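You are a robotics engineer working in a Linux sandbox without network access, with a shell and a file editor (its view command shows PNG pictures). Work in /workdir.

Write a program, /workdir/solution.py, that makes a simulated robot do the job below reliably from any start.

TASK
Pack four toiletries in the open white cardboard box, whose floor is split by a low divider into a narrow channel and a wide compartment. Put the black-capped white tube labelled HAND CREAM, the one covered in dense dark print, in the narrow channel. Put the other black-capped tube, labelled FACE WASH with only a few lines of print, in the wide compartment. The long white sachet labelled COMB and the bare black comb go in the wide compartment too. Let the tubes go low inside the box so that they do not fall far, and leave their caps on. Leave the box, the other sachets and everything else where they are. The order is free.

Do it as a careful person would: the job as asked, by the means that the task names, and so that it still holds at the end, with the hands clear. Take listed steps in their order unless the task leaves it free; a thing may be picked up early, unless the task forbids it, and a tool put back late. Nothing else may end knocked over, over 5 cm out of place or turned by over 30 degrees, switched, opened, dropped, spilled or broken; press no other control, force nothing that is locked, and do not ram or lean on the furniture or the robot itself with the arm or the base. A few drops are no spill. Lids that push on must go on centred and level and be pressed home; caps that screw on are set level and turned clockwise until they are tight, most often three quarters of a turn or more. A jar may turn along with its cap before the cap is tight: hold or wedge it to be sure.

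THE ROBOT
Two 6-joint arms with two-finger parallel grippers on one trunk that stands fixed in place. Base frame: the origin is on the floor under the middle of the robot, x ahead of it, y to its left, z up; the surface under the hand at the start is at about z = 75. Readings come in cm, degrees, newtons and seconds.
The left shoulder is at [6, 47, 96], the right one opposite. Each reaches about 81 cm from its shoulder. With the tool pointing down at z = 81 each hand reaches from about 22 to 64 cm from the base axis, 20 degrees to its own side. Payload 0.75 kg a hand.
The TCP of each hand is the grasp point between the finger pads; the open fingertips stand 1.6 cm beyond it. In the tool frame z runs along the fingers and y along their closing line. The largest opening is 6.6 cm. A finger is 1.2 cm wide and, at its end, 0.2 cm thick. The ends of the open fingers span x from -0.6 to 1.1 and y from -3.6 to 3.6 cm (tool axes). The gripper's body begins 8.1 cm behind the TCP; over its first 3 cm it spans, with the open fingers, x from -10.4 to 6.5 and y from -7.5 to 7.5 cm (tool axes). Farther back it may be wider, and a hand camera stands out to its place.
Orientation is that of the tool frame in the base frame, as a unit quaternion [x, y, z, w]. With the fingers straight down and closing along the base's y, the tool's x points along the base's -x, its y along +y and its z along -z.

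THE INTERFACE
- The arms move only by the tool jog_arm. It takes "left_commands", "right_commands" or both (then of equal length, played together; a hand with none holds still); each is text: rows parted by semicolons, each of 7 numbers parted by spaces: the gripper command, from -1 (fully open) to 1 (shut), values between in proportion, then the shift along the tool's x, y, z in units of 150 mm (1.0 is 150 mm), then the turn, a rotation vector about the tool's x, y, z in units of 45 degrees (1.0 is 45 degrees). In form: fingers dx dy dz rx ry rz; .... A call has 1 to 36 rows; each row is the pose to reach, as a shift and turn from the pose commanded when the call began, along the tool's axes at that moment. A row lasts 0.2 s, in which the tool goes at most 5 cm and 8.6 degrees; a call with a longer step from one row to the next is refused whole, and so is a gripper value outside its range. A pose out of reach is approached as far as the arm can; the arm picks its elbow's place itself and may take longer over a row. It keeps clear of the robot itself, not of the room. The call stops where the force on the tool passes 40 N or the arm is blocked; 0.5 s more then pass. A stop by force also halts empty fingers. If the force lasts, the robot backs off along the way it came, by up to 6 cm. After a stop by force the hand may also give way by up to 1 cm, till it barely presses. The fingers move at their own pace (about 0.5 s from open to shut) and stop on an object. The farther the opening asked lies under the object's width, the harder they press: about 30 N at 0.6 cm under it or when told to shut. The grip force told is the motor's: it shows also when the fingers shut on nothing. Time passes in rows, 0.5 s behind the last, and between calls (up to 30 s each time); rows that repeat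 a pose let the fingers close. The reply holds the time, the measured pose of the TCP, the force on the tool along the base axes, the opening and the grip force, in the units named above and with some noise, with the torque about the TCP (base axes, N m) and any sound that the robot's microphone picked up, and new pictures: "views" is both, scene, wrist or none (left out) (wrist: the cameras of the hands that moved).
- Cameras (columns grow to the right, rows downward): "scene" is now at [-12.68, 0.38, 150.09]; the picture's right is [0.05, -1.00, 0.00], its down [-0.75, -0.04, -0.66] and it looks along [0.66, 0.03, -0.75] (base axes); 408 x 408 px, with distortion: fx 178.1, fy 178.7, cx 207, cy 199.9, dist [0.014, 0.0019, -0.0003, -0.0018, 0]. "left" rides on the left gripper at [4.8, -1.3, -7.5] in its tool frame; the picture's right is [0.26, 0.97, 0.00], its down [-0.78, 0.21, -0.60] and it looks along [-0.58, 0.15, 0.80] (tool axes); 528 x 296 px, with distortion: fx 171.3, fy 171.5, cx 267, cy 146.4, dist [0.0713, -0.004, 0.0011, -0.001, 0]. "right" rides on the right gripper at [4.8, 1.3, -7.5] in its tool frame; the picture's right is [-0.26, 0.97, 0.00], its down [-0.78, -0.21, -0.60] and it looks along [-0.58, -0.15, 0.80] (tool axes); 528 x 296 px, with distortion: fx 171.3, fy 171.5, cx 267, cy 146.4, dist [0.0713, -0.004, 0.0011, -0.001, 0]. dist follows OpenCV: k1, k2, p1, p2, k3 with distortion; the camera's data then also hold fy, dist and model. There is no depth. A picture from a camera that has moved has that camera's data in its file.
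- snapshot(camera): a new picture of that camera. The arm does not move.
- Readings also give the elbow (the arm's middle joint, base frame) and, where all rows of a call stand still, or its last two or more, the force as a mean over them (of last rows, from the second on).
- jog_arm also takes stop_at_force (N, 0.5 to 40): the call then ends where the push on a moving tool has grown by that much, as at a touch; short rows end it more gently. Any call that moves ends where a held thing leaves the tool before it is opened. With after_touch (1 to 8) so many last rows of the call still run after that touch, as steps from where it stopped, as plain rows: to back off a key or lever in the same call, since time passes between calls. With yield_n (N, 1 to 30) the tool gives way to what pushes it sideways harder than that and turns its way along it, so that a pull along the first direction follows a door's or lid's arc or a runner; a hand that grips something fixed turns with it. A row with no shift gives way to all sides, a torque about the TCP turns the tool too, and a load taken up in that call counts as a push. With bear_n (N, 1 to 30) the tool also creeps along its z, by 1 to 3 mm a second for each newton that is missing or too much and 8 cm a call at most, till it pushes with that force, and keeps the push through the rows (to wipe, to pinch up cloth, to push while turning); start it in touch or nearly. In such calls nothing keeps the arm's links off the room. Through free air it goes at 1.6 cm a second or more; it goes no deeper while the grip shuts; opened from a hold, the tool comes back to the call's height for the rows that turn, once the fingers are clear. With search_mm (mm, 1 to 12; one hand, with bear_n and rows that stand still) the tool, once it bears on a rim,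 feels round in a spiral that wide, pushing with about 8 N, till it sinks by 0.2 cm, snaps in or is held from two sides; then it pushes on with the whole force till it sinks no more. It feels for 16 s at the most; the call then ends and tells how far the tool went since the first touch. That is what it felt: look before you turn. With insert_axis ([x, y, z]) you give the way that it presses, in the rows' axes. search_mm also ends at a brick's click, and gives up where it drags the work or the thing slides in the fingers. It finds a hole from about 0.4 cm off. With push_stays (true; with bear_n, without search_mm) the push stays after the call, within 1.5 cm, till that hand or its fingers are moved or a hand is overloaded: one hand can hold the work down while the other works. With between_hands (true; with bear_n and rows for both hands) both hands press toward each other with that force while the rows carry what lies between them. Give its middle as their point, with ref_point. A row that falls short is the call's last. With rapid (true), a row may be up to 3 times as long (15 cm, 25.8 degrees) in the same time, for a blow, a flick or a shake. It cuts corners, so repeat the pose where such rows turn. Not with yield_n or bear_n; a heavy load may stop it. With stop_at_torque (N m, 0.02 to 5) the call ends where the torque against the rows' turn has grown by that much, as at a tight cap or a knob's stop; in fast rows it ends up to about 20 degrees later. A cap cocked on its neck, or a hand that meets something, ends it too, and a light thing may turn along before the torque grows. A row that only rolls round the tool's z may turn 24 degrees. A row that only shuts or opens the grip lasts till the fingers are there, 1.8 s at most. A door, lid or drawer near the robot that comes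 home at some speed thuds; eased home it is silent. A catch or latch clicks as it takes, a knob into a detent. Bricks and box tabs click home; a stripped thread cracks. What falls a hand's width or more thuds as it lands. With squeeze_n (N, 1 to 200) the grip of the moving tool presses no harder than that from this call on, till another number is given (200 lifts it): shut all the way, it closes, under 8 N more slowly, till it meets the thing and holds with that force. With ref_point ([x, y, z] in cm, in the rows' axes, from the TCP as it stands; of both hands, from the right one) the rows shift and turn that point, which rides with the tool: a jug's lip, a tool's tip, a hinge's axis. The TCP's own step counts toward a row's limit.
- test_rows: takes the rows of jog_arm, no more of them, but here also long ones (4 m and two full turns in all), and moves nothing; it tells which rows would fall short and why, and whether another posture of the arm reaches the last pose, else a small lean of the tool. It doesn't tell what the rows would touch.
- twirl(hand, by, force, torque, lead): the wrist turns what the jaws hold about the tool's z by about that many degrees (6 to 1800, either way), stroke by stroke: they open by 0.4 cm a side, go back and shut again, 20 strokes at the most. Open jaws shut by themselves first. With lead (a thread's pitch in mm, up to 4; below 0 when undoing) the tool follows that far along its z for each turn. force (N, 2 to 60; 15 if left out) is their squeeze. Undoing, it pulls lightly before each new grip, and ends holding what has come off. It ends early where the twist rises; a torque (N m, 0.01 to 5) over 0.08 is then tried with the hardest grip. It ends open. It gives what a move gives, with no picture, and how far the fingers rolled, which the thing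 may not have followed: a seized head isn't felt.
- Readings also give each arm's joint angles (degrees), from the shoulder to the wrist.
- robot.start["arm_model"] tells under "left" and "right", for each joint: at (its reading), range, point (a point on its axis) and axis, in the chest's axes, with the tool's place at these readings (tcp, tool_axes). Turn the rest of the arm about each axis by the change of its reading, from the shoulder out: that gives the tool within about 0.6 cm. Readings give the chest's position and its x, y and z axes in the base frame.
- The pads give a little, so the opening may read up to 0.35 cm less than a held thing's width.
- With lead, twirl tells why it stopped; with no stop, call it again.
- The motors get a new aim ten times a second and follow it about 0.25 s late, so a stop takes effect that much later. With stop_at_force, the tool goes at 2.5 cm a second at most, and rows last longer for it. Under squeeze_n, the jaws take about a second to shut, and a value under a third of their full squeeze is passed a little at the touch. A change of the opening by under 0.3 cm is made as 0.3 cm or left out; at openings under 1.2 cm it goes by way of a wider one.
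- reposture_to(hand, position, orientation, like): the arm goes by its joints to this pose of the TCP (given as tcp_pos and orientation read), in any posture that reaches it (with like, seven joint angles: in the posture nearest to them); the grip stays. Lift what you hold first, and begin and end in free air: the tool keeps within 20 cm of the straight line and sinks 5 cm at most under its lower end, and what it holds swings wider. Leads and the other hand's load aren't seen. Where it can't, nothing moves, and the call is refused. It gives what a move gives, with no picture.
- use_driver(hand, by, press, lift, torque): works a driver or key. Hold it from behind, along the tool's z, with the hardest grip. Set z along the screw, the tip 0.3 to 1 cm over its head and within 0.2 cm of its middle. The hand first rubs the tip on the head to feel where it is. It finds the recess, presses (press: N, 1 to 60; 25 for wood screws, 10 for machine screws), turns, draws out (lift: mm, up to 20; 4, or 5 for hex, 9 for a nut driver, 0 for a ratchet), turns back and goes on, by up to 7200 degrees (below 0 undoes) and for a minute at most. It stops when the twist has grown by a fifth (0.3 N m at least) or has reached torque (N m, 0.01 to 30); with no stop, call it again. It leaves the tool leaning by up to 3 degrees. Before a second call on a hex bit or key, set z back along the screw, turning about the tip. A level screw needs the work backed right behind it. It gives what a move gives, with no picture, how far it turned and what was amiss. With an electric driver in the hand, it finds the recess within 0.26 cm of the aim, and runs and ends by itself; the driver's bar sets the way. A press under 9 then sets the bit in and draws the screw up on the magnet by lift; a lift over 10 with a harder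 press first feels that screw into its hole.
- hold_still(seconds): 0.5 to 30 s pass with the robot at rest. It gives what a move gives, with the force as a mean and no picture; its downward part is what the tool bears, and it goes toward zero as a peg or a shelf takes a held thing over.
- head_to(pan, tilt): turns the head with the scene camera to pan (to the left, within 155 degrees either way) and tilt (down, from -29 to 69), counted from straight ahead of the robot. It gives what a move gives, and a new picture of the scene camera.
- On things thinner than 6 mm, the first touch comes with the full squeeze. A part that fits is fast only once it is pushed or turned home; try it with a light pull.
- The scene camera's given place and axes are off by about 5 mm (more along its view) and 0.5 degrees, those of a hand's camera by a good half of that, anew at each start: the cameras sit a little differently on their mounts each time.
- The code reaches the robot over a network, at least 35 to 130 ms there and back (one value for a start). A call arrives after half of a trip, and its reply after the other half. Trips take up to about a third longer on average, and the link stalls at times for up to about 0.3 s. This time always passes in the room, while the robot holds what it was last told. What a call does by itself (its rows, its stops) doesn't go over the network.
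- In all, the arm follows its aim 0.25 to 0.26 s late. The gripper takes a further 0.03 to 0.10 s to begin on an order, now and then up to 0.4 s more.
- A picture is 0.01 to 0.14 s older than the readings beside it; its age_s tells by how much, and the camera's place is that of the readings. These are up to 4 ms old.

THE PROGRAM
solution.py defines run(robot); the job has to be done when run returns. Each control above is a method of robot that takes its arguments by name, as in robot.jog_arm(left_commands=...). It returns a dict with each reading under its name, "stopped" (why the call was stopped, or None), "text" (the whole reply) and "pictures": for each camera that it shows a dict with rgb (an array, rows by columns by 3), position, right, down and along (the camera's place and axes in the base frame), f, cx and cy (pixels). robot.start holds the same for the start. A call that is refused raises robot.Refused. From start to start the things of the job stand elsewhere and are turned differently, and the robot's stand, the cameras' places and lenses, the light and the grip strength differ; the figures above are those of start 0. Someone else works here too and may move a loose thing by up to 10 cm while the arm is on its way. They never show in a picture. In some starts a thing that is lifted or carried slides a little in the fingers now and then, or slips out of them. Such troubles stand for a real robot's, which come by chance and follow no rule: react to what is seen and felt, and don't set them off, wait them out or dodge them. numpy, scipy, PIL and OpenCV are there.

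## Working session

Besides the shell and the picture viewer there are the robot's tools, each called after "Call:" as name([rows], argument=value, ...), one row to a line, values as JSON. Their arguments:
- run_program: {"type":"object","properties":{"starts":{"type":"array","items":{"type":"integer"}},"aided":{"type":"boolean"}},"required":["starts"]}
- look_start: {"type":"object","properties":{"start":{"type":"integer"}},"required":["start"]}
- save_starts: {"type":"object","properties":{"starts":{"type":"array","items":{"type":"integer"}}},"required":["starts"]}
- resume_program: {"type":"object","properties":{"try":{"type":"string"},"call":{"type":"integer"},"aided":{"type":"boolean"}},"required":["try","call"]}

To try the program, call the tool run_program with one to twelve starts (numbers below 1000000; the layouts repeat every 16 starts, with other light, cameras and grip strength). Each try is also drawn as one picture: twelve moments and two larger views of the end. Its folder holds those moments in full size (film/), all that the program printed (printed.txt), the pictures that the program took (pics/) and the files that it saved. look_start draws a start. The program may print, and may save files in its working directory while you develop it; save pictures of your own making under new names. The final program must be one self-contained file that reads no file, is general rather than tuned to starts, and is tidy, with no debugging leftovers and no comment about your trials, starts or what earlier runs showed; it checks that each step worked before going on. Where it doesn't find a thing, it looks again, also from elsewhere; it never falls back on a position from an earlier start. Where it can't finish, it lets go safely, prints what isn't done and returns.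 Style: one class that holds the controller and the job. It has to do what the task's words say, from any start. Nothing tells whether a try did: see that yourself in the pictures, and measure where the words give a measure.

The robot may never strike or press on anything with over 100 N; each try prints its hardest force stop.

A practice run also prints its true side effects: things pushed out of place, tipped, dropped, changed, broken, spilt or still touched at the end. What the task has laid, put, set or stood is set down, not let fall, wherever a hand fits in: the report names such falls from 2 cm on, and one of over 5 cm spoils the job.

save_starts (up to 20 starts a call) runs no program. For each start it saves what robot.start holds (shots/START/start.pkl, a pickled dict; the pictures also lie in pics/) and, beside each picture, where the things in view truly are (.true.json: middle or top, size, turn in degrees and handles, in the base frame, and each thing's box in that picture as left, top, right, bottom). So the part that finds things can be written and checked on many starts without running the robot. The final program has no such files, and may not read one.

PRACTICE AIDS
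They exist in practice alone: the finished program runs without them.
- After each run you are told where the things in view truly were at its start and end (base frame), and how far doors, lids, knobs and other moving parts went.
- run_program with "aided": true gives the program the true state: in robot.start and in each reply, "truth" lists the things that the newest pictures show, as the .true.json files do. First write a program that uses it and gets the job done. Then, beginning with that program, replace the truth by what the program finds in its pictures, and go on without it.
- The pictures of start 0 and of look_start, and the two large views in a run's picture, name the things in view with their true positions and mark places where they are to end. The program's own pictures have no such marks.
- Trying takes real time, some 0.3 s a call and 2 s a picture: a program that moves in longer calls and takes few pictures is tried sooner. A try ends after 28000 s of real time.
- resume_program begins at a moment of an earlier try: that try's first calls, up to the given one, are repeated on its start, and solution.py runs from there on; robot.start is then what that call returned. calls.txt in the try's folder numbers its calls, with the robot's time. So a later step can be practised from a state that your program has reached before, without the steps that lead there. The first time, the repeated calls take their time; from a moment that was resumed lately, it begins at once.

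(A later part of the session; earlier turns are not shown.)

```bash
cd /workdir; cat src/d_plan.py
```

```text
# ---------------------------------------------------------------- planning

GRIP_RANGE = {"tube": (-3.2, 3.4), "sachet": (-5.0, 5.0), "comb": (-7.5, 7.5)}
BALANCE = {"tube": (-1.3, 0, 0.98), "sachet": (0, 0, 0.45), "comb": (-0.3, 0.1, 0.2)}
MAX_PITCH = 42
TIP_X, TIP_Z = (-0.3, 0.85), 1.6
# Each compartment's floor, from its low to its high corner.
NARROW = np.array([(-11.1, 8.15), (11.1, 11.9)])
WIDE = np.array([(-11.1, -10.6), (11.1, 4.3)])
COMPARTMENT = {"hand cream": NARROW, "sachet": WIDE, "comb": WIDE, "face wash": WIDE}


def minimise(cost, low, high, start=None, size=48, rounds=50):
    """Differential evolution; cost takes one array for each parameter."""
    rng = np.random.default_rng(0)
    crowd = rng.uniform(low, high, (5 * size, len(low)))
    if start is not None:
        crowd[:size] = np.clip(start + 0.1 * (crowd[:size] - crowd.mean(0)), low, high)
    costs = cost(*crowd.T)
    keep = np.argsort(costs)[:size]
    crowd, costs = crowd[keep], costs[keep]
    for _ in range(rounds):
        leader = crowd[np.argsort(costs)[rng.integers(size // 6, size=size)]]
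        step = rng.uniform(0.3, 0.9, (size, 1)) * (leader - crowd + rng.permutation(crowd) - rng.permutation(crowd))
        trial = np.clip(crowd + step * (rng.random(crowd.shape) < 0.85), low, high)
        trial_costs = cost(*trial.T)
        better = trial_costs < costs
        crowd[better], costs[better] = trial[better], trial_costs[better]
    return float(costs.min()), crowd[np.argmin(costs)]


def width_at(kind, spot):
    return 2 * section_at(kind, spot)[..., 3]


def grip_pose(kind, spot, pitch, flip):
    """The tool in a thing's frame: fingertips on the surface, pads on either side of the spot."""
    rotation = turn("zy", 180 * flip, -pitch) @ DOWN
    section = section_at(kind, spot)
    height = np.max([-rotation[..., 2, :] @ (x, 0, TIP_Z) for x in TIP_X], 0)
    pad = np.mean(TIP_X) * rotation[..., 0]
    pad += rotation[..., 2] * ((section[..., 2] - height - pad[..., 2]) / rotation[..., 2, 2])[..., None]
    return pose(vector(spot - pad[..., 0], section[..., 1], height), rotation)


def grip_cost(kind, spot, pitch):
    taper = np.abs(width_at(kind, spot + 0.9) - width_at(kind, spot - 0.9)) if kind == "comb" else 0
    return 0.4 * (pitch / MAX_PITCH) ** 2 + 0.012 * (spot - BALANCE[kind][0]) ** 2 + 3 * taper


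def pick_gap(kind):
    return min(OPEN, 2 * SHAPES[kind][:, 3].max() + 1.5)


def pick_cost(hand, kind, tool, box, solids):
    """Cost of coming down to this pose with open fingers."""
    fingers = finger_points(pick_gap(kind))
    points = np.vstack([fingers[::2], BODY[hand]])
    steps = np.array([tool, raised(hand, tool, 6), raised(hand, tool, 13)])
    return (strain(hand, steps).max(0) + 2 * crowding(clearance(hand, steps, points, box).min(0), 1.2)
            + crowding(solid_distance(apply(tool, fingers[fingers[:, 2] > -2]), solids), 0.6))


def lay_pose(kind, box, solids, u, v, yaw, slope, roll, lift):
    """A thing over a place of the box's floor, lift above first touch; also the height of what it touches."""
    thing = box @ pose(vector(u, v, 0), turn("zyx", yaw, slope, roll))
    points = apply(thing, HULLS[kind])
    ground = np.full(points.shape[:-1], box[2, 3] + FLOOR)
    for frame, low, high in solids:
        out = np.abs(apply(inv(frame), points) - np.add(low, high) / 2) - np.subtract(high, low) / 2
        ground = np.maximum(ground, frame[2, 3] + high[2] - 2 * excess(out[..., :2].max(-1)))
    thing[..., 2, 3] += (ground - points[..., 2]).max(-1) + lift
    return thing, ground.max(-1) - box[2, 3] - FLOOR


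def lay_cost(hand, name, grip, box, solids, *place):
    """Cost of letting go there: mostly how far the thing's middle has still to fall."""
    kind = KIND[name]
    thing, pile = lay_pose(kind, box, solids, *place)
    tool = thing @ grip
    fingers = finger_points(min(OPEN, width_at(kind, GRIP_RANGE[kind][1]) + 0.6))
    body = np.vstack([fingers[::2], BODY[hand]])
    load = apply(inv(grip), HULLS[kind])
    steps = np.array([tool, *(raised(hand, tool, height) for height in (5, 10, 15))])
    room = np.minimum(clearance(hand, steps[:3], body, box).min(0), clearance(hand, steps, load, box).min(0))
    blocks = [(box, *block) for block in BLOCKS]
    tips = apply(tool, fingers[fingers[:, 2] > -2])
    fall = apply(thing, [BALANCE[kind]])[..., 0, 2] - BALANCE[kind][2] - box[2, 3] - FLOOR
    lying = apply(flat_pose(*place[:3], FLOOR), HULLS[kind])
    low, high = COMPARTMENT[name]
    if COMPARTMENT[name] is NARROW:
        fit = (0.5 * excess(0.4 - solid_distance(apply(box, lying), blocks))
               + 2 * excess(0.25 - solid_distance(apply(thing, HULLS[kind]), blocks)))
    else:
        fit = crowding(np.minimum(lying[..., :2] - low, high - lying[..., :2]).min((-2, -1)), 0.9)
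        if kind != "tube":
            fit = fit + 0.2 * np.minimum(lying[..., 1].max(-1) - low[1], high[1] - lying[..., 1].min(-1)) - 0.2 * width_at(kind, 5)
    return (fall + 0.2 * excess(fall - pile) ** 2 - 0.3 * pile + fit + strain(hand, steps).max(0) + 2 * crowding(room, 1.2)
            + 3 * excess(0.3 - solid_distance(tips, blocks + solids)) + 3 * excess(box[2, 3] + FLOOR - tips[..., 2].min(-1)))


def lay_bounds(name, yaw):
    """Limits of the place, turn, slope, roll and lift of a thing that points about along yaw."""
    (u0, v0), (u1, v1) = COMPARTMENT[name]
    if COMPARTMENT[name] is NARROW:
        return (u0, (v0 + v1) / 2 - 0.1, yaw - 1, -60, -35, 0), (u1, (v0 + v1) / 2 + 0.1, yaw + 1, 60, 35, 2)
    return (u0, v0, yaw - 90, -45, -30, 0), (u1, v1, yaw + 90, 45, 30, 2)


def plan_packing(hand, name, thing, box, solids, packed):
    """The cheapest grip and place, as (cost, grip, place); with thing None, any grip may be had."""
    kind, (first, last) = KIND[name], GRIP_RANGE[KIND[name]]
    plans = []
    for flip, yaw in itertools.product((0, 1), (0, 180)):
        def cost(spot, pitch, *place):
            grip = grip_pose(kind, spot, pitch, flip)
            total = grip_cost(kind, spot, pitch) + lay_cost(hand, name, grip, box, packed, *place)
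            return total if thing is None else total + pick_cost(hand, kind, thing @ grip, box, solids)

        low, high = lay_bounds(name, yaw)
        total, best = minimise(cost, (first, -MAX_PITCH, *low), (last, MAX_PITCH, *high))
        plans.append((total, (*best[:2], flip), best[2:]))
    return min(plans, key=lambda plan: plan[0])


def plan_place(hand, name, grip, box, packed, start):
    """The cheapest place for a thing as it is held, as (cost, place)."""
    low, high = lay_bounds(name, 180 * np.rint(start[2] / 180))
    return minimise(lambda *place: lay_cost(hand, name, grip, box, packed, *place), low, high, start)


def plan_relay(giver, taker, kind, thing, second, box, solids):
    """A grip and a free place on the table from where the taker gets the second grip, as (cost, grip, pose)."""
    first, last = GRIP_RANGE[kind]
    plans = []
    for flip in (0, 1):
        def cost(spot, pitch, x, y, yaw):
            grip, there = grip_pose(kind, spot, pitch, flip), flat_pose(x, y, yaw)
            points = apply(there, HULLS[kind])
            room = np.minimum(solid_distance(points, solids + [(box, np.r_[-BOX_OUT, 0], np.r_[BOX_OUT, RIM])]),
                              points[..., 0].min(-1) - max(DECK_X + 3, box[0, 3] - 40))
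            return (grip_cost(kind, spot, pitch) + pick_cost(giver, kind, thing @ grip, box, solids)
                    + pick_cost(giver, kind, there @ grip, box, solids) + crowding(room, 2)
                    + pick_cost(taker, kind, there @ second, box, solids) + 0.002 * np.abs(y - box[1, 3]))

        total, best = minimise(cost, (first, -MAX_PITCH, DECK_X, box[1, 3] - 25, -180),
                               (last, MAX_PITCH, box[0, 3], box[1, 3] + 20, 180), size=72)
        plans.append((total, (*best[:2], flip), flat_pose(*best[2:])))
    return min(plans, key=lambda plan: plan[0])


def plan_view(hand, picture, mount, targets, distance, box, now):
    """A pose from which the hand's camera sees the targets past its open fingers, as (cost, pose)."""
    free = np.pad(1 - finger_mask(picture, mount, OPEN), 1).astype(np.uint8)
    margin = cv2.distanceTransform(free, cv2.DIST_L2, 3) - cv2.distanceTransform(1 - free, cv2.DIST_L2, 3)
    points = np.vstack([finger_points(OPEN)[::4], BODY[hand]])
    middle = targets.mean(0)
    in_box = apply(inv(box), targets)

    def tool_at(x, y, z, yaw, pitch):
        return pose(vector(x, y, z), turn("zy", yaw, -pitch) @ DOWN)

    def cost(*parameters):
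        tool = tool_at(*parameters)
        camera = tool @ mount
        uv = project(picture, apply(inv(camera), targets))[0]
        within = np.clip(uv, 0, np.subtract(free.shape[::-1], 3))
        short = excess(12 - sample(margin, within + 1)) + np.abs(uv - within).sum(-1)
        eye = (inv(box) @ camera)[:, None, :3, 3]
        at_rim = in_box[:, :2] + (eye - in_box)[..., :2] * ((RIM - in_box[:, 2]) / np.maximum((eye - in_box)[..., 2], 1))[..., None]
        walled = (np.abs(in_box[:, :2]) < BOX_IN).all(-1) * excess(np.abs(at_rim) - BOX_IN).max(-1)
        return (3 * np.tanh(short / 40 + walled / 3).mean(-1) + 3 * strain(hand, tool)
                + 3 * crowding(clearance(hand, tool, points, box), 3.5) + 0.3 * (parameters[4] / 45) ** 2
                + (np.linalg.norm(camera[:, :3, 3] - middle, axis=1) / distance - 1) ** 2
                + 0.001 * np.abs(joints(hand, tool) - now).max(-1))

    total, best = minimise(cost, (*(middle[:2] - 25), TABLE_Z + 9, -180, -25), (*(middle[:2] + 25), TABLE_Z + 35, 180, 50))
    return total, tool_at(*best)
```

```bash
cd /workdir; sed -n 1,420p src/e_job.py
```

```text
# ---------------------------------------------------------------- the controller and the job

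# Prior spreads (cm, degrees) of the six numbers that are estimated for each of these.
SPREAD = {"left joints": (1.2, 1.2, 1.5, 3.5, 2.5, 3), "left": (0.2, 0.2, 0.2, 0.5, 0.5, 0.5),
          "right joints": (1.2, 1.2, 1.5, 3.5, 2.5, 3), "right": (0.2, 0.2, 0.2, 0.5, 0.5, 0.5),
          "scene": (0.7, 0.7, 0.7, 0.5, 0.5, 0.5), "box": (1.5, 1.5, 0.02, 0.05, 0.05, 3),
          **{name: (1.5, 1.5, 0.05, 0.5, 0.5, 5) for name in KIND}}
PART = {key: slice(6 * i, 6 * i + 6) for i, key in enumerate(SPREAD)}
IN_HAND = (0.6, 0.15, 0.4, 4, 7, 3)
IN_BOX = (1.2, 0.8, 0.4, 6, 6, 5)
# By how many degrees a command has to lead each joint to turn it down and up; the robot refines these as it moves.
LEADS = np.array([(-0.2, -2.8, -0.7, -0.3, -0.55, -0.3), (0.2, -0.5, 0.35, 0.3, 0.15, 0.3)])
LEAD_PLAY = np.array([0.4, 1.6, 1.0, 0.5, 0.6, 0.5])
RELUCTANCE = np.array([0.01, 0.02, 0.01, 0.003, 0.003, 0.001])
SQUEEZE = {"tube": 16, "sachet": 30, "comb": 20}
# How far the fingertips are sent into the table, and how far a held thing may hang.
PRESS = {"tube": 0.3, "sachet": 0.4, "comb": 0.6}
SAG = {"tube": 1.0, "sachet": 3.0, "comb": 1.0}
# The sachet is held by its own spring, bowed to this width, and so keeps no crease.
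FOLD_GAP = 1.7
# Least scores of a search, and least supports of a fit.
FOUND, FOUND_IN_BOX = {"tube": 0.6, "sachet": 0.66, "comb": 0.66}, 0.4
SEEN, SEEN_IN_BOX = 0.6, 0.5
ATTEMPTS = 6


class Setback(Exception):
    """A step did not work; the thing is looked for anew."""


class Packer:
    """Finds the box and the four things, and packs them one by one under the eye of the hand cameras.

    One Kalman filter holds the errors of the joint readings and of the scene camera, and the poses of the box and
    the things. Every picture updates it by a fit of known outlines.
    """

    def __init__(self, robot):
        self.robot = robot
        self.now = dict(robot.start)
        self.pictures = dict(robot.start["pictures"])
        self.command = {}
        self.leads = {hand: LEADS.copy() for hand in SIDE}
        self.fingers = dict.fromkeys(SIDE, -1.0)
        self.parked = dict.fromkeys(SIDE, False)
        self.mounts = {hand: [] for hand in SIDE}
        self.calibrated = set()
        self.x = np.zeros(6 * len(SPREAD))
        self.cov = np.diag(np.concatenate(list(SPREAD.values())) ** 2)
        self.base = {}
        self.holder = {}
        self.origin = {}
        self.overturned = set()
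        self.misses = dict.fromkeys(KIND, 0)
        self.packed = []
        self.stop = ""

    # ------------------------------------------------------------ what is known

    def reading(self, hand):
        return pose(self.now[f"{hand}_tcp_pos"], Rotation.from_quat(self.now[f"{hand}_orientation"]).as_matrix())

    def angles(self, hand):
        return np.delete(self.now[f"{hand}_joint angles"], 2).astype(float)

    def gap(self, hand):
        return self.now[f"{hand}_finger_gap"]

    def tool(self, hand, x=None):
        """Where the tool truly is."""
        x, q = self.x if x is None else x, self.angles(hand)
        error = difference(forward(hand, q + x[PART[f"{hand} joints"]]), forward(hand, q))
        return nudged(self.reading(hand), error + x[PART[hand]])

    def mount(self, hand):
        shift = np.median(self.mounts[hand], 0) if self.mounts[hand] else np.zeros(3)
        return pose(shift) @ self.pictures[hand]["mount"]

    def eye(self, camera, x=None):
        x = self.x if x is None else x
        if camera == "scene":
            return nudged(camera_pose(self.pictures[camera]), x[PART[camera]])
        return self.tool(camera, x) @ self.mount(camera)

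    def where(self, name, x=None):
        x = self.x if x is None else x
        here = nudged(self.base[name], x[PART[name]])
        return self.tool(self.holder[name], x) @ here if name in self.holder else here

    def grip(self, name):
        """The tool in the frame of the thing that it holds."""
        return inv(nudged(self.base[name], self.x[PART[name]]))

    def solids(self, names):
        return [(self.where(name), HULLS[KIND[name]].min(0), HULLS[KIND[name]].max(0)) for name in names]

    def others(self, name):
        return [other for other in KIND if other != name and other in self.base]

    def suppose(self, name, here, spread=None):
        """Start the estimate of a pose afresh."""
        part = PART[name]
        self.base[name], self.x[part] = here, 0
        self.cov[part], self.cov[:, part] = 0, 0
        self.cov[part, part] = np.diag(np.square(SPREAD[name] if spread is None else spread))

    def doubt(self, key, spread):
        self.cov[PART[key], PART[key]] += np.diag(np.square(spread))

    # ------------------------------------------------------------ seeing

    def look(self, camera):
        if camera == "scene":
            self.pictures[camera] = self.robot.snapshot(camera=camera)["pictures"][camera]
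            return
        self.stand(camera, views="wrist")
        picture = self.pictures[camera] = dict(self.now["pictures"][camera])
        picture["mount"] = inv(self.reading(camera)) @ camera_pose(picture)
        if self.gap(camera) > 3.5 and camera not in self.holder.values() and len(self.mounts[camera]) < 9:
            edges = finger_edges(self.gap(camera))
            shift, _, support = register(picture, lambda eye: edges, lambda x: inv(pose(x) @ picture["mount"]),
                                         [0.25] * 3, search=16)
            if support > 0.5:
                self.mounts[camera].append(shift)

    def cover(self, camera, name):
        """The part of a picture where the fingers or a held thing hide the named one."""
        picture = self.pictures[camera]
        if camera == "scene":
            return np.zeros(picture["rgb"].shape[:2], np.float32)
        mask = finger_mask(picture, self.mount(camera), self.gap(camera))
        for held, hand in self.holder.items():
            if hand == camera and held != name:
                mask = np.maximum(mask, thing_mask(picture, inv(self.eye(camera)) @ self.where(held), KIND[held]))
        return mask

    def fit(self, camera, name):
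        """Fit a thing's outline to the last picture: the support, and the estimates that would follow."""
        def to_camera(x):
            return inv(self.eye(camera, x)) @ self.where(name, x)

        def model(eye):
            if name == "box":
                return box_model(eye)
            edges, to_box = outline(KIND[name], eye, name in self.overturned), inv(self.where("box")) @ self.where(name)
            return edges[~hidden(apply(to_box, edges[:, :3]), apply(to_box, [eye])[0], WALLS + BLOCKS)]

        here, slope = to_camera(self.x), np.zeros((6, len(self.x)))
        for key in {camera, f"{camera} joints", name} & set(PART):
            for i in range(len(self.x))[PART[key]]:
                slope[:, i] = difference(to_camera(self.x + 0.01 * np.eye(len(self.x))[i]), here) / 0.01
        gain = self.cov @ slope.T @ np.linalg.inv(np.linalg.cholesky(slope @ self.cov @ slope.T)).T
        z, information, support = register(self.pictures[camera], model, lambda z: to_camera(self.x + gain @ z),
                                           np.ones(6), self.cover(camera, name), 9 if camera == "scene" else 40)
        cov = self.cov - gain @ (np.eye(6) - np.linalg.inv(information)) @ gain.T
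        return support * (z @ z < 30), self.x + gain @ z, cov

    def observe(self, camera, name, needed=SEEN):
        support, x, cov = self.fit(camera, name)
        if support >= needed:
            self.x, self.cov = x, cov
        return support >= needed

    def observe_any(self, camera, name, poses, spread=None, needed=SEEN):
        """Of several supposed poses of a thing, go on with the one that fits best; the comb may lie either side up."""
        def assume(here, overturned):
            self.suppose(name, here, spread)
            self.overturned = self.overturned - {name} | ({name} if overturned else set())

        sides = (False, True) if name == "comb" and name not in self.holder else (name in self.overturned,)
        fits = []
        for case in itertools.product(poses, sides):
            assume(*case)
            fits.append((*self.fit(camera, name), case))
        support, x, cov, case = max(fits, key=lambda fit: fit[0])
        assume(*case)
        if support >= needed:
            self.x, self.cov = x, cov
        return support >= needed

    def view(self, hand, targets, distance):
        """Take a picture of these points with the hand's camera."""
        goal = plan_view(hand, self.pictures[hand], self.mount(hand), targets, distance, self.where("box"),
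                         self.angles(hand))[1]
        self.fingers[hand] = -1.0
        self.travel(hand, goal)
        self.look(hand)

    # ------------------------------------------------------------ moving

    def update(self, reply):
        before = {hand: self.angles(hand) for hand in SIDE}
        self.now.update(reply)
        for hand in SIDE:
            keep, part = np.exp(-np.abs(self.angles(hand) - before[hand]).max() / 40), PART[hand]
            self.x[part] *= keep
            self.cov[part] *= keep
            self.cov[:, part] *= keep
            self.doubt(hand, np.multiply(SPREAD[hand], np.sqrt(1 - keep ** 2)))

    def reposture(self, hand, aim):
        """Command joint angles outright; this also makes the command known again after a stop."""
        goal = forward(hand, aim)
        self.update(self.robot.reposture_to(hand=hand, position=goal[:3, 3].tolist(),
                                            orientation=Rotation.from_matrix(goal[:3, :3]).as_quat().tolist(),
                                            like=np.insert(aim, 2, 0).tolist()))
        self.command[hand] = joints(hand, self.reading(hand)) if self.now["stopped"] else aim

    def send(self, hand, aims, **options):
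        """Command joint angles, a row for each; tells whether all of them were played."""
        for first in range(0, len(aims), 36):
            batch = np.array(aims[first:first + 36])
            steps = inv(forward(hand, self.command[hand])) @ forward(hand, batch)
            rows = np.c_[np.full(len(batch), self.fingers[hand]), steps[:, :3, 3] / 15,
                         Rotation.from_matrix(steps[:, :3, :3]).as_rotvec(degrees=True) / 45]
            text = "; ".join(" ".join(f"{value:.6f}" for value in row) for row in rows)
            self.update(self.robot.jog_arm(**{f"{hand}_commands": text}, **options))
            self.command[hand] = batch[-1]
            if self.now["stopped"] or "out of reach" in self.now["text"]:
                self.stop = str(self.now["stopped"])
                self.reposture(hand, self.angles(hand) + self.leads[hand].mean(0))
                return False
        return True

    def stand(self, hand, rows=1, **options):
        for _ in range(5):
            if self.send(hand, [self.command[hand]] * rows, **options):
                return

    def needed_angles(self, hand, goal):
        """The joint readings at which the tool truly is at the goal."""
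        return joints(hand, nudged(goal, -self.x[PART[hand]])) - self.x[PART[f"{hand} joints"]]

    def follow(self, hand, route, pace, learn):
        """Go through joint readings, easing in at the end; each command leads its joint by the friction."""
        leads, last = self.leads[hand], self.angles(hand)
        lead, way = np.clip(self.command[hand] - last, *(leads + [[-1], [1]])), np.zeros(6, int)
        readings, aims = [last], [self.command[hand]]
        for q in np.maximum(route, JOINT_LOW - 4):
            moving = np.abs(q - last) > 0.07
            way = np.where(moving, np.sign(q - last), way).astype(int)
            lead = np.where(moving, np.where(way > 0, leads[1], leads[0]), lead)
            q = np.where(moving, q, last)
            readings += [last, q]
            aims += [last + lead, q + lead]
            last = q
        rows = np.cumsum(np.r_[0, np.maximum(row_count(hand, np.array(readings)) / pace, row_count(hand, np.array(aims))) + 1e-6])
        times = rows[-1] - np.r_[0, 0.15, 0.45, np.arange(1.05, rows[-1], 1)][::-1]
        done = self.send(hand, np.array([np.interp(times[times > 0], rows, column) for column in np.transpose(aims)]).T)
        if done and learn:
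            leads[(way + 1) // 2, range(6)] += 0.6 * np.abs(way) * (last - self.angles(hand))
            np.clip(leads, LEADS - LEAD_PLAY, LEADS + LEAD_PLAY, out=leads)
        return done

    def drive(self, hand, route, pace=1.0, learn=True):
        """Follow joint readings to their end. A stretched arm's friction can stop a call: then go on more slowly."""
        self.parked[hand] = False
        for _ in range(10):
            if self.follow(hand, route, pace, learn):
                return
            self.feel_hold(hand, doubtful="left the tool" in self.stop)
            nearest = np.argmin(np.linalg.norm(forward(hand, np.array(route))[:, :3, 3] - self.reading(hand)[:3, 3], axis=1)
                                + 0.1 * np.abs(route - self.angles(hand)).max(1))
            route, pace = route[nearest:], max(0.6 * pace, 0.2)
        raise Setback(f"the {hand} arm does not get on")

    def glide(self, hand, goal, pace=0.5):
        """Move the tool straight to a pose nearby."""
        start = self.tool(hand)
        step = difference(goal, start)
        count = int(max(np.linalg.norm(step[:3]) / 2, np.linalg.norm(step[3:]) / 4)) + 1
        self.drive(hand, [self.needed_angles(hand, nudged(start, step * (k + 1) / count)) for k in range(count)], pace)

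    def rise(self, hand, height):
        start = self.tool(hand)
        self.drive(hand, [self.needed_angles(hand, tool) for tool in raised(hand, start, along(0, height, 1.5)[1:])], 0.5)

    def correct(self, hand, goal, learn=True):
        """A short move to the goal that turns the joints little and minds the place more than the tilt."""
        q, weight = self.angles(hand), np.array([1, 1, 1, 0.2, 0.2, 0.2])
        slope = np.array([weight * difference(forward(hand, q + e), forward(hand, q - e)) for e in 0.5 * np.eye(6)]).T
        step = np.linalg.solve(slope.T @ slope + np.diag(RELUCTANCE), slope.T @ (weight * difference(goal, self.tool(hand))))
        self.drive(hand, [q + step], 0.25, learn)

    def settle(self, hand, goal, tolerance, slack=0.0, tries=4):
        """Bring the tool to a pose; its height may stay off by the slack."""
        for _ in range(tries):
            miss = difference(goal, self.tool(hand))
            miss[2] -= np.clip(miss[2], -slack, slack)
            if np.linalg.norm(miss[:3]) < tolerance and np.linalg.norm(miss[3:]) < 2.5:
                break
            if np.linalg.norm(miss[:3]) > 2 or np.linalg.norm(miss[3:]) > 4:
                self.glide(hand, goal)
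            else:
                self.correct(hand, nudged(self.tool(hand), miss))

    def feel_hold(self, hand, doubtful=False):
        """Check by the gap that a load is still there; the soft sachet is felt only by pinching it."""
        for name in [name for name in self.holder if self.holder[name] == hand]:
            if doubtful:
                self.fingers[hand] = 1.0
                self.stand(hand, 2, squeeze_n=SQUEEZE["tube"])
            if self.gap(hand) < (0.08 if KIND[name] == "sachet" else 1.0):
                self.suppose(name, self.where(name))
                del self.holder[name]
                raise Setback(f"the {name} slipped out")

    def carried_points(self, hand):
        loads = [apply(inv(self.grip(name)), HULLS[KIND[name]] - (0, 0, sag))
                 for name in self.holder if self.holder[name] == hand for sag in (0, SAG[KIND[name]])]
        return np.vstack([finger_points(OPEN)[::2], BODY[hand], *loads])

    def travel(self, hand, goal):
        """Rise as far as is needed to cross over to the goal, and come down on it."""
        for other in SIDE:
            if other != hand:
                self.park(other)
        start, points, box = self.tool(hand), self.carried_points(hand), self.where("box")
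        routes = []
        for level in min(start[2, 3], goal[2, 3]) + np.arange(0, 34, 3):
            up, down = excess(level - start[2, 3]), excess(level - goal[2, 3])
            a, b = joints(hand, raised(hand, start, up)), joints(hand, raised(hand, goal, down))
            cross = forward(hand, np.linspace(a, b, int(np.abs(a - b).max() / 3) + 2))
            room = min(clearance(hand, cross, points, box).min(), apply(cross, points)[..., 2].min() - TABLE_Z - 1.5)
            routes.append((min(room, 2.5) - 0.001 * level, up, cross, down))
            if room >= 2.5:
                break
        _, up, cross, down = max(routes, key=lambda route: route[0])
        path = [*raised(hand, start, np.arange(2, up, 2)), *cross, *raised(hand, goal, np.arange(0, down, 2)[::-1])]
        self.drive(hand, [self.needed_angles(hand, tool) for tool in path])

    def parking_pose(self, hand):
        return pose((27, 45 * SIDE[hand], 105), DOWN)

    def park(self, hand):
        if not self.parked[hand]:
            self.parked[hand] = True
            self.travel(hand, self.parking_pose(hand))
            self.parked[hand] = True

    def open_to(self, hand, gap):
        self.fingers[hand] = float(np.clip(1 - 2 * gap / OPEN, -1, 1))
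        self.stand(hand, 2)

    # ------------------------------------------------------------ finding

    def begin(self):
        """Take both arms out of the scene camera's way."""
        for hand in SIDE:
            self.pictures[hand] = dict(self.pictures[hand], mount=inv(self.reading(hand)) @ camera_pose(self.pictures[hand]))
        for hand in SIDE:
            self.reposture(hand, joints(hand, self.parking_pose(hand)))
            self.parked[hand] = True
        self.update(self.robot.head_to(pan=2, tilt=50))
        self.pictures["scene"] = self.now["pictures"]["scene"]

    def find_box(self):
        rim = BOX_EDGES[BOX_EDGES[:, 2] == RIM][::2]
        foot = edge_points([(np.r_[-BOX_OUT, 0], np.r_[BOX_OUT * (-1, 1), 0], (1, 0, 0), 0, 1)], 1.4)
        score, x, y, yaw = search(self.pictures["scene"], inv(flat_pose(0, 0, 0)) @ self.eye("scene"),
                                  np.vstack([rim, foot]), (38, -28), (82, 38), np.arange(-45, 46, 3.0))[0]
        if score < 0.1 or not self.observe_any("scene", "box", [flat_pose(x, y, yaw + half) for half in (0, 180)], needed=0.45):
            raise Setback("the box is not to be seen")

    def refind_box(self):
        """Find the box from the head's view; what is in it has gone along."""
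        for hand in SIDE:
            self.park(hand)
        inside = {name: inv(self.where("box")) @ self.where(name) for name in self.packed}
        self.look("scene")
        self.find_box()
        for name, here in inside.items():
            self.suppose(name, self.where("box") @ here, IN_BOX)

    def sightings(self, camera, name):
        """Poses at which the last picture may show the thing, on the table or in the box, the clearest first."""
        picture, box, kind = self.pictures[camera], self.where("box"), KIND[name]
        eye, cover, edges = self.eye(camera), self.cover(camera, None), outline(kind, np.array([0, 0, 100.0]))[::2]
        areas = [(flat_pose(0, 0, 0), (DECK_X, box[1, 3] - 42), (box[0, 3] + 12, box[1, 3] + 45),
                  box_mask(picture, inv(eye) @ box), FOUND[kind])]
        if camera != "scene":
            areas += [(box @ pose((0, 0, z)), -BOX_IN, BOX_IN, 1 - opening_mask(picture, inv(eye) @ box), FOUND_IN_BOX)
                      for z in (FLOOR, 2.0)]
        found = []
        for frame, low, high, blocked, needed in areas:
            matches = search(picture, inv(frame) @ eye, edges, low, high, np.arange(0, 360, 5.0), np.maximum(cover, blocked))
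            found += [(score - needed, frame @ flat_pose(x, y, yaw, 0)) for score, x, y, yaw in matches if score > needed]
            print("sightings", camera, name, np.round(matches[:3], 2).tolist())
        taken = [self.where(other)[:3, 3] for other in self.others(name) if KIND[other] == kind]
        return [here for _, here in sorted(found, key=lambda entry: -entry[0])
                if all(np.linalg.norm(here[:3, 3] - spot) > 2.5 for spot in taken)]

    def calibrate(self, hand):
        """Learn the arm's joint errors from two views of the box."""
        for attempt in range(2):
            if hand in self.calibrated:
                return
            if attempt:
                self.refind_box()
            for height, distance in ((RIM, 32), (2.55, 28)):
                self.view(hand, apply(self.where("box"), BOX_EDGES[BOX_EDGES[:, 2] == height][::12, :3]), distance)
                if self.observe(hand, "box"):
                    self.calibrated.add(hand)
        if hand not in self.calibrated:
            raise Setback(f"the {hand} camera does not find the box")

    def survey_of(self, targets, distance):
        """Look at these points with the hand that gets there more easily; returns that hand."""
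        middle = targets.mean(0)
        hand = min(SIDE, key=lambda hand: np.linalg.norm(shoulder(hand) - middle) - 12 * (hand == "left"))
        self.calibrate(hand)
        self.view(hand, targets, distance)
        self.observe(hand, "box")
        return hand

    def inspect(self, name):
        """Look at a thing from close by; returns the hand that saw it, or None."""
        here, inside = self.where(name), self.in_box(name)
```

```bash
cd /workdir; sed -n '421,$p' src/e_job.py; cat dev/wrap.py
```

```text
        hand = self.survey_of(apply(here, HULLS[KIND[name]]), 24 if inside else 19)
        poses = [here] if KIND[name] == "sachet" else [here, here @ pose(rotation=turn("z", 180))]
        if self.observe_any(hand, name, poses, IN_BOX if inside else None, SEEN_IN_BOX if inside else SEEN):
            return hand
        return None

    def find(self, name):
        """Look for a thing round its last place, then from the head, and then all over from above."""
        patch = np.array(list(itertools.product((-7, 0, 7), (-9, 0, 9), (0,))), float)
        spots = [apply(inv(self.where("box")), [self.where(name)[:3, 3]])[0, :2]] if name in self.base else []
        spots += [None, (0, 0), (4, 6), (-4, -6), (-22, 12), (-22, -12), (-8, -26), (-8, 28)]
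        self.base.pop(name, None)
        for spot in spots:
            if spot is None:
                self.refind_box()
            camera = "scene" if spot is None else self.survey_of(apply(self.where("box"), patch + (*spot, FLOOR)), 28)
            for here in self.sightings(camera, name)[:2]:
                self.suppose(name, here)
                if hand := self.inspect(name):
                    return hand
                del self.base[name]
        raise Setback(f"the {name} is nowhere to be seen")

    def survey(self):
        """Find the box and the things, and tell the tubes apart by their print."""
        self.find_box()
        for name in KIND:
            for here in self.sightings("scene", name)[:1]:
                self.suppose(name, here)
        prints = {}
        for name in ("hand cream", "face wash"):
            hand = name in self.base and self.inspect(name) or self.find(name)
            prints[name] = print_share(self.pictures[hand], inv(self.eye(hand)) @ self.where(name))
        print(prints)
        for name, here in zip(("face wash", "hand cream"), [self.where(tube) for tube in sorted(prints, key=prints.get)]):
            self.suppose(name, here)

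    def in_box(self, name):
        return bool(np.all(np.abs((inv(self.where("box")) @ self.where(name))[:2, 3]) < BOX_IN))

    def in_place(self, name):
        """Whether the thing lies in its compartment."""
        (_, low), (_, high) = COMPARTMENT[name]
        axis = apply(inv(self.where("box")) @ self.where(name), SHAPES[KIND[name]][[0, -1], :3])
        middle = axis.mean(0)
        if COMPARTMENT[name] is NARROW:
            return self.in_box(name) and low + 0.8 < middle[1] < high - 0.5 and middle[2] < 2.6
        return self.in_box(name) and low + 0.3 < middle[1] < high - 0.3 and axis[:, 1].max() < high + 2 and middle[2] < 5

    # ------------------------------------------------------------ handling

    def pick(self, hand, name, grip):
        kind, needed = KIND[name], SEEN_IN_BOX if self.in_box(name) else SEEN
        self.calibrate(hand)
        self.fingers[hand] = 1 - 2 * pick_gap(kind) / OPEN
        self.travel(hand, raised(hand, self.where(name) @ grip_pose(kind, *grip), 9))
        for height, tolerance in ((4, 0.5), (1.5, 0.15)):
            self.look(hand)
            self.doubt(name, (0.4, 0.4, 0, 0, 0, 2))
            if not self.observe(hand, name, needed):
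                raise Setback(f"the {name} is not where it was")
            goal = self.where(name) @ grip_pose(kind, *grip)
            self.settle(hand, raised(hand, goal, height), tolerance, 0.5)
        self.correct(hand, raised(hand, goal, -PRESS[kind] - 0.2 * min(self.misses[name], 2)), learn=False)
        print("down", np.round(difference(self.tool(hand), goal), 2))
        self.fingers[hand] = 1 - 2 * FOLD_GAP / OPEN if kind == "sachet" else 1.0
        self.stand(hand, 3, squeeze_n=SQUEEZE[kind])
        print("gap", self.gap(hand), width_at(kind, grip[0]), np.round(difference(self.tool(hand), goal), 2))
        self.misses[name] += 1
        if abs(self.gap(hand) - (FOLD_GAP if kind == "sachet" else width_at(kind, grip[0]) - 0.1)) > 0.7:
            self.open_to(hand, pick_gap(kind))
            raise Setback(f"the fingers missed the {name}")
        self.origin[name] = self.where(name)
        self.holder[name] = hand
        self.suppose(name, inv(grip_pose(kind, *grip)), IN_HAND)
        self.rise(hand, 6)
        self.look(hand)
        if not self.check_hold(hand, name):
            raise Setback(f"the {name} does not sit well in the fingers")
        self.misses[name] -= 1

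    def check_hold(self, hand, name):
        """See how a thing sits in the fingers. The sachet bends, so for it see that it has left its place."""
        self.feel_hold(hand)
        before = inv(self.grip(name))
        if KIND[name] == "sachet":
            del self.holder[name]
            left = not self.observe_any(hand, name, [self.origin[name]], (0.5, 0.5, 0.05, 0.5, 0.5, 3))
            self.holder[name] = hand
            self.suppose(name, before, IN_HAND)
            return left
        self.doubt(name, np.multiply(IN_HAND, 0.5))
        if self.observe(hand, name):
            return True
        slid = [pose((shift, 0, 0), turn("y", swing)) @ before for shift in (-1.5, 0, 1.5) for swing in (-20, 0, 20)]
        if self.observe_any(hand, name, slid, np.multiply(IN_HAND, 1.5)):
            return True
        self.suppose(name, before, IN_HAND)
        return False

    def release(self, hand, name, rest, spread):
        """Open the fingers and lift them off; the thing should have come to rest at this pose."""
        self.open_to(hand, 5.8 if KIND[name] == "sachet" else self.gap(hand) + 1.0)
        del self.holder[name]
        self.suppose(name, rest, spread)
        self.rise(hand, 10)

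    def put_down(self, hand, name, there):
        goal = there @ self.grip(name)
        self.travel(hand, raised(hand, goal, 5))
        self.settle(hand, raised(hand, goal, 1.5), 0.4, 0.5)
        self.correct(hand, raised(hand, goal, -0.3), learn=False)
        self.release(hand, name, there, None)

    def lay(self, hand, name, place):
        """Carry a thing into the box, correcting its place by what the hand's camera sees on the way down."""
        kind = KIND[name]

        def replan(place):
            box, packed = self.where("box"), self.solids(self.packed)
            cost, place = plan_place(hand, name, self.grip(name), box, packed, place)
            print(name, "cost", round(cost, 2), np.round(place, 1))
            return place, lay_pose(kind, box, packed, *place)[0] @ self.grip(name)

        for attempt in range(2):
            place, goal = replan(place)
            self.travel(hand, raised(hand, goal, 17))
            self.look(hand)
            self.check_hold(hand, name)
            self.doubt("box", (0.15, 0.15, 0, 0, 0, 0.4))
            if self.observe(hand, "box", 0.5) or attempt:
                break
            self.refind_box()
        place, goal = replan(place)
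        self.settle(hand, raised(hand, goal, 15), 0.6, 2.5)
        self.drive(hand, [self.needed_angles(hand, tool) for tool in raised(hand, goal, np.arange(13, 6, -2))], 0.5)
        self.look(hand)
        self.check_hold(hand, name)
        self.observe(hand, "box", 0.5)
        place, goal = replan(place)
        self.settle(hand, raised(hand, goal, 1.5), 0.2, 0.5)
        self.correct(hand, raised(hand, goal, -0.3), learn=False)
        print("down", np.round(difference(self.tool(hand), goal), 2))
        self.release(hand, name, lay_pose(kind, self.where("box"), self.solids(self.packed), *place[:3], 0, 0, 0)[0], IN_BOX)
        self.look(hand)
        self.observe(hand, "box")
        if not (self.observe(hand, name, SEEN_IN_BOX) or self.inspect(name)):
            raise Setback(f"the {name} is not where it was laid")

    def pack(self, name):
        """Plan and do one move into the box, by way of the table if no single grip serves well."""
        kind, thing, box = KIND[name], self.where(name), self.where("box")
        solids, packed = self.solids(self.others(name)) + [(box, *block) for block in BLOCKS], self.solids(self.packed)
        plans = {hand: plan_packing(hand, name, thing, box, solids, packed) for hand in SIDE}
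        hand = min(plans, key=lambda hand: plans[hand][0])
        cost, grip, place = plans[hand]
        print(name, hand, round(cost, 2), np.round(grip, 1), np.round(place, 1))
        if cost > 3:
            ideal = {hand: plan_packing(hand, name, None, box, solids, packed) for hand in SIDE}
            taker = min(ideal, key=lambda hand: ideal[hand][0])
            if ideal[taker][0] + 1 < cost:
                second = grip_pose(kind, *ideal[taker][1])
                relays = {giver: plan_relay(giver, taker, kind, thing, second, box, solids) for giver in SIDE}
                giver = min(relays, key=lambda hand: relays[hand][0])
                print("relay", giver, taker, ideal[taker][0], relays[giver][0], np.round(relays[giver][1], 1), relays[giver][2][:2, 3], yaw_of(relays[giver][2]))
                if relays[giver][0] + ideal[taker][0] + 0.5 < cost:
                    self.pick(giver, name, relays[giver][1])
                    self.put_down(giver, name, relays[giver][2])
                    hand, (cost, grip, place) = taker, ideal[taker]
        self.pick(hand, name, grip)
        self.lay(hand, name, place)

    def let_go(self):
        """Put whatever is still in the fingers back where it was taken from."""
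        for name, hand in list(self.holder.items()):
            with contextlib.suppress(Setback):
                self.feel_hold(hand, doubtful=True)
                self.put_down(hand, name, self.origin[name])

    def see_to(self, name):
        """Get one thing into its compartment, looking for it anew after each setback."""
        lost = name not in self.base
        for _ in range(ATTEMPTS):
            try:
                if lost or KIND[name] != "tube" and not self.in_box(name) and not self.inspect(name):
                    self.find(name)
                if not self.in_place(name):
                    self.pack(name)
                if self.in_place(name):
                    self.packed.append(name)
                    return
                lost = False
                print(name, "not in place")
            except (Setback, self.robot.Refused) as setback:
                print(f"Trying again: {setback}.")
                self.let_go()
                lost = True

    def run(self):
        self.begin()
        self.survey()
        for name in COMPARTMENT:
            self.see_to(name)
        for hand in SIDE:
            self.park(hand)


def run(robot):
    Packer(robot).run()


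# ================= development wrapper
import pickle, time, traceback, sys


class _Log:
    def __init__(s, robot):
        s._r = robot; s.start = robot.start; s.Refused = robot.Refused; s.log = [('start', {}, robot.start)]
    def __getattr__(s, name):
        def call(**k):
            r = getattr(s._r, name)(**k)
            e = dict(r)
            if 'pictures' in r:
                e['pictures'] = {c: {**p, 'rgb': None} for c, p in r['pictures'].items()}
            s.log.append((name, k, e))
            return r
        return call


_print = print
_LINES = []
def print(*a):
    _LINES.append(' '.join(map(str, a)))
    _print(*a) if _LINES[-1].startswith(('!', 'Trying', 'Not done', 'relay')) or 'not in place' in _LINES[-1] or not getattr(print, 'quiet', False) else None
def _note(*a):
    _LINES.append(' '.join(map(str, a)))


class _Dev(Packer):
    TRUE = {'hand cream': 'hand cream tube', 'face wash': 'face wash tube', 'sachet': 'comb sachet', 'comb': 'comb', 'box': 'white box'}
    def __init__(s, robot):
        super().__init__(robot); s.ov = {}; s.moves = []; s.npic = {}
    def n(s): return len(s.robot.log) - 1
    def look(s, camera):
        super().look(camera); s.npic[camera] = s.n()
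    def fit(s, camera, name):
        sup, x, cov = super().fit(camera, name)
        p = s.pictures[camera]; key = (s.npic.get(camera, 0), camera)
        if key not in s.ov:
            s.ov[key] = cv2.resize((255 * (p['rgb'][:, :, ::-1] / 255.) ** .7).astype(np.uint8), None, fx=2, fy=2, interpolation=cv2.INTER_CUBIC)
            cv2.putText(s.ov[key], str(key[0]), (8, 580), 0, 1.2, (0, 255, 255), 2)
        T = inv(s.eye(camera, x)) @ s.where(name, x)
        E = box_model(inv(T)[:3, 3]) if name == 'box' else outline(KIND[name], inv(T)[:3, 3], name in s.overturned)
        uv, ok = project(p, apply(T, E[:, :3])); ok &= sample(s.cover(camera, name), uv)[:, 0] < .5
        for q in uv[ok]:
            cv2.circle(s.ov[key], tuple(np.rint((q * 2 + .5) * 16).astype(int)), 26, (0, 0, 255) if sup < .6 else (255, 128, 0) if name == 'box' else (0, 255, 0), -1, cv2.LINE_AA, 4)
        W = s.where(name, x)
        t = [t for t in s.now.get('truth', []) if t['name'] == s.TRUE[name]]
        c = apply(W, [(0, 0, {'tube': .9, 'sachet': .45, 'comb': .2}.get(KIND.get(name), 7.5))])[0]
        rel = difference(inv(s.eye(camera, x)) @ W, inv(s.eye(camera)) @ s.where(name))
        _note('  [%d] fit %s %s sup %.2f n %d' % (s.n(), camera, name, sup, ok.sum()), 'at', np.round(c, 2), round(yaw_of(W), 1),
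              'moved %.2f %.1f' % (np.linalg.norm(rel[:3]), np.linalg.norm(rel[3:])),
              ('err %s tilt %s' % (np.round(c - t[0]['centre'], 2), t[0].get('tilt'))) if t else '', ('hand %s' % np.round(x[PART[name]], 1)) if name in s.holder else '')
        return sup, x, cov
    def send(s, hand, aims, *a, **k):
        q0 = s.angles(hand); c0 = s.command[hand]
        try:
            ok = super().send(hand, aims, *a, **k)
            if not ok: _note('  [%d] STOP' % s.n(), s.robot.log[-2][2]['stopped'], s.robot.log[-2][2][hand + '_joint angles'], 'reach' if 'out of reach' in s.robot.log[-2][2]['text'] else '')
            return ok
        finally:
            s.moves.append((hand, q0, c0, np.array(aims), s.angles(hand), s.n()))
    def settle(s, hand, goal, *a, **k):
        n = s.n(); super().settle(hand, goal, *a, **k)
        _note('  [%d] settle %d calls, goal' % (s.n(), s.n() - n), np.round(goal[:3, 3], 1), 'miss', np.round(difference(s.tool(hand), goal), 2), 'F', s.now[hand + '_force'], 'gap', s.gap(hand), s.now[hand + '_grasp_force'])


def run(robot):
    np.set_printoptions(suppress=True, linewidth=200)
    log = _Log(robot); d = _Dev(log); t0 = time.process_time(); print.quiet = True
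    try:
        d.run()
    except Exception:
        _note(traceback.format_exc()); _print('! CRASH', traceback.format_exc()[-600:])
    _note('offsets', np.round(d.x[PART['left joints']], 1), np.round(d.x[PART['right joints']], 1), 'leads', np.round(d.leads['left'], 1).tolist(), 'cpu %.0f' % (time.process_time() - t0))
    open('notes.txt', 'w').write('\n'.join(_LINES) + '\n')
    pickle.dump({'log': log.log, 'moves': d.moves}, open('log.pkl', 'wb'))
    for (n, c), im in d.ov.items():
        cv2.imwrite('ov_%03d_%s.jpg' % (n, c), im, [cv2.IMWRITE_JPEG_QUALITY, 85])
```

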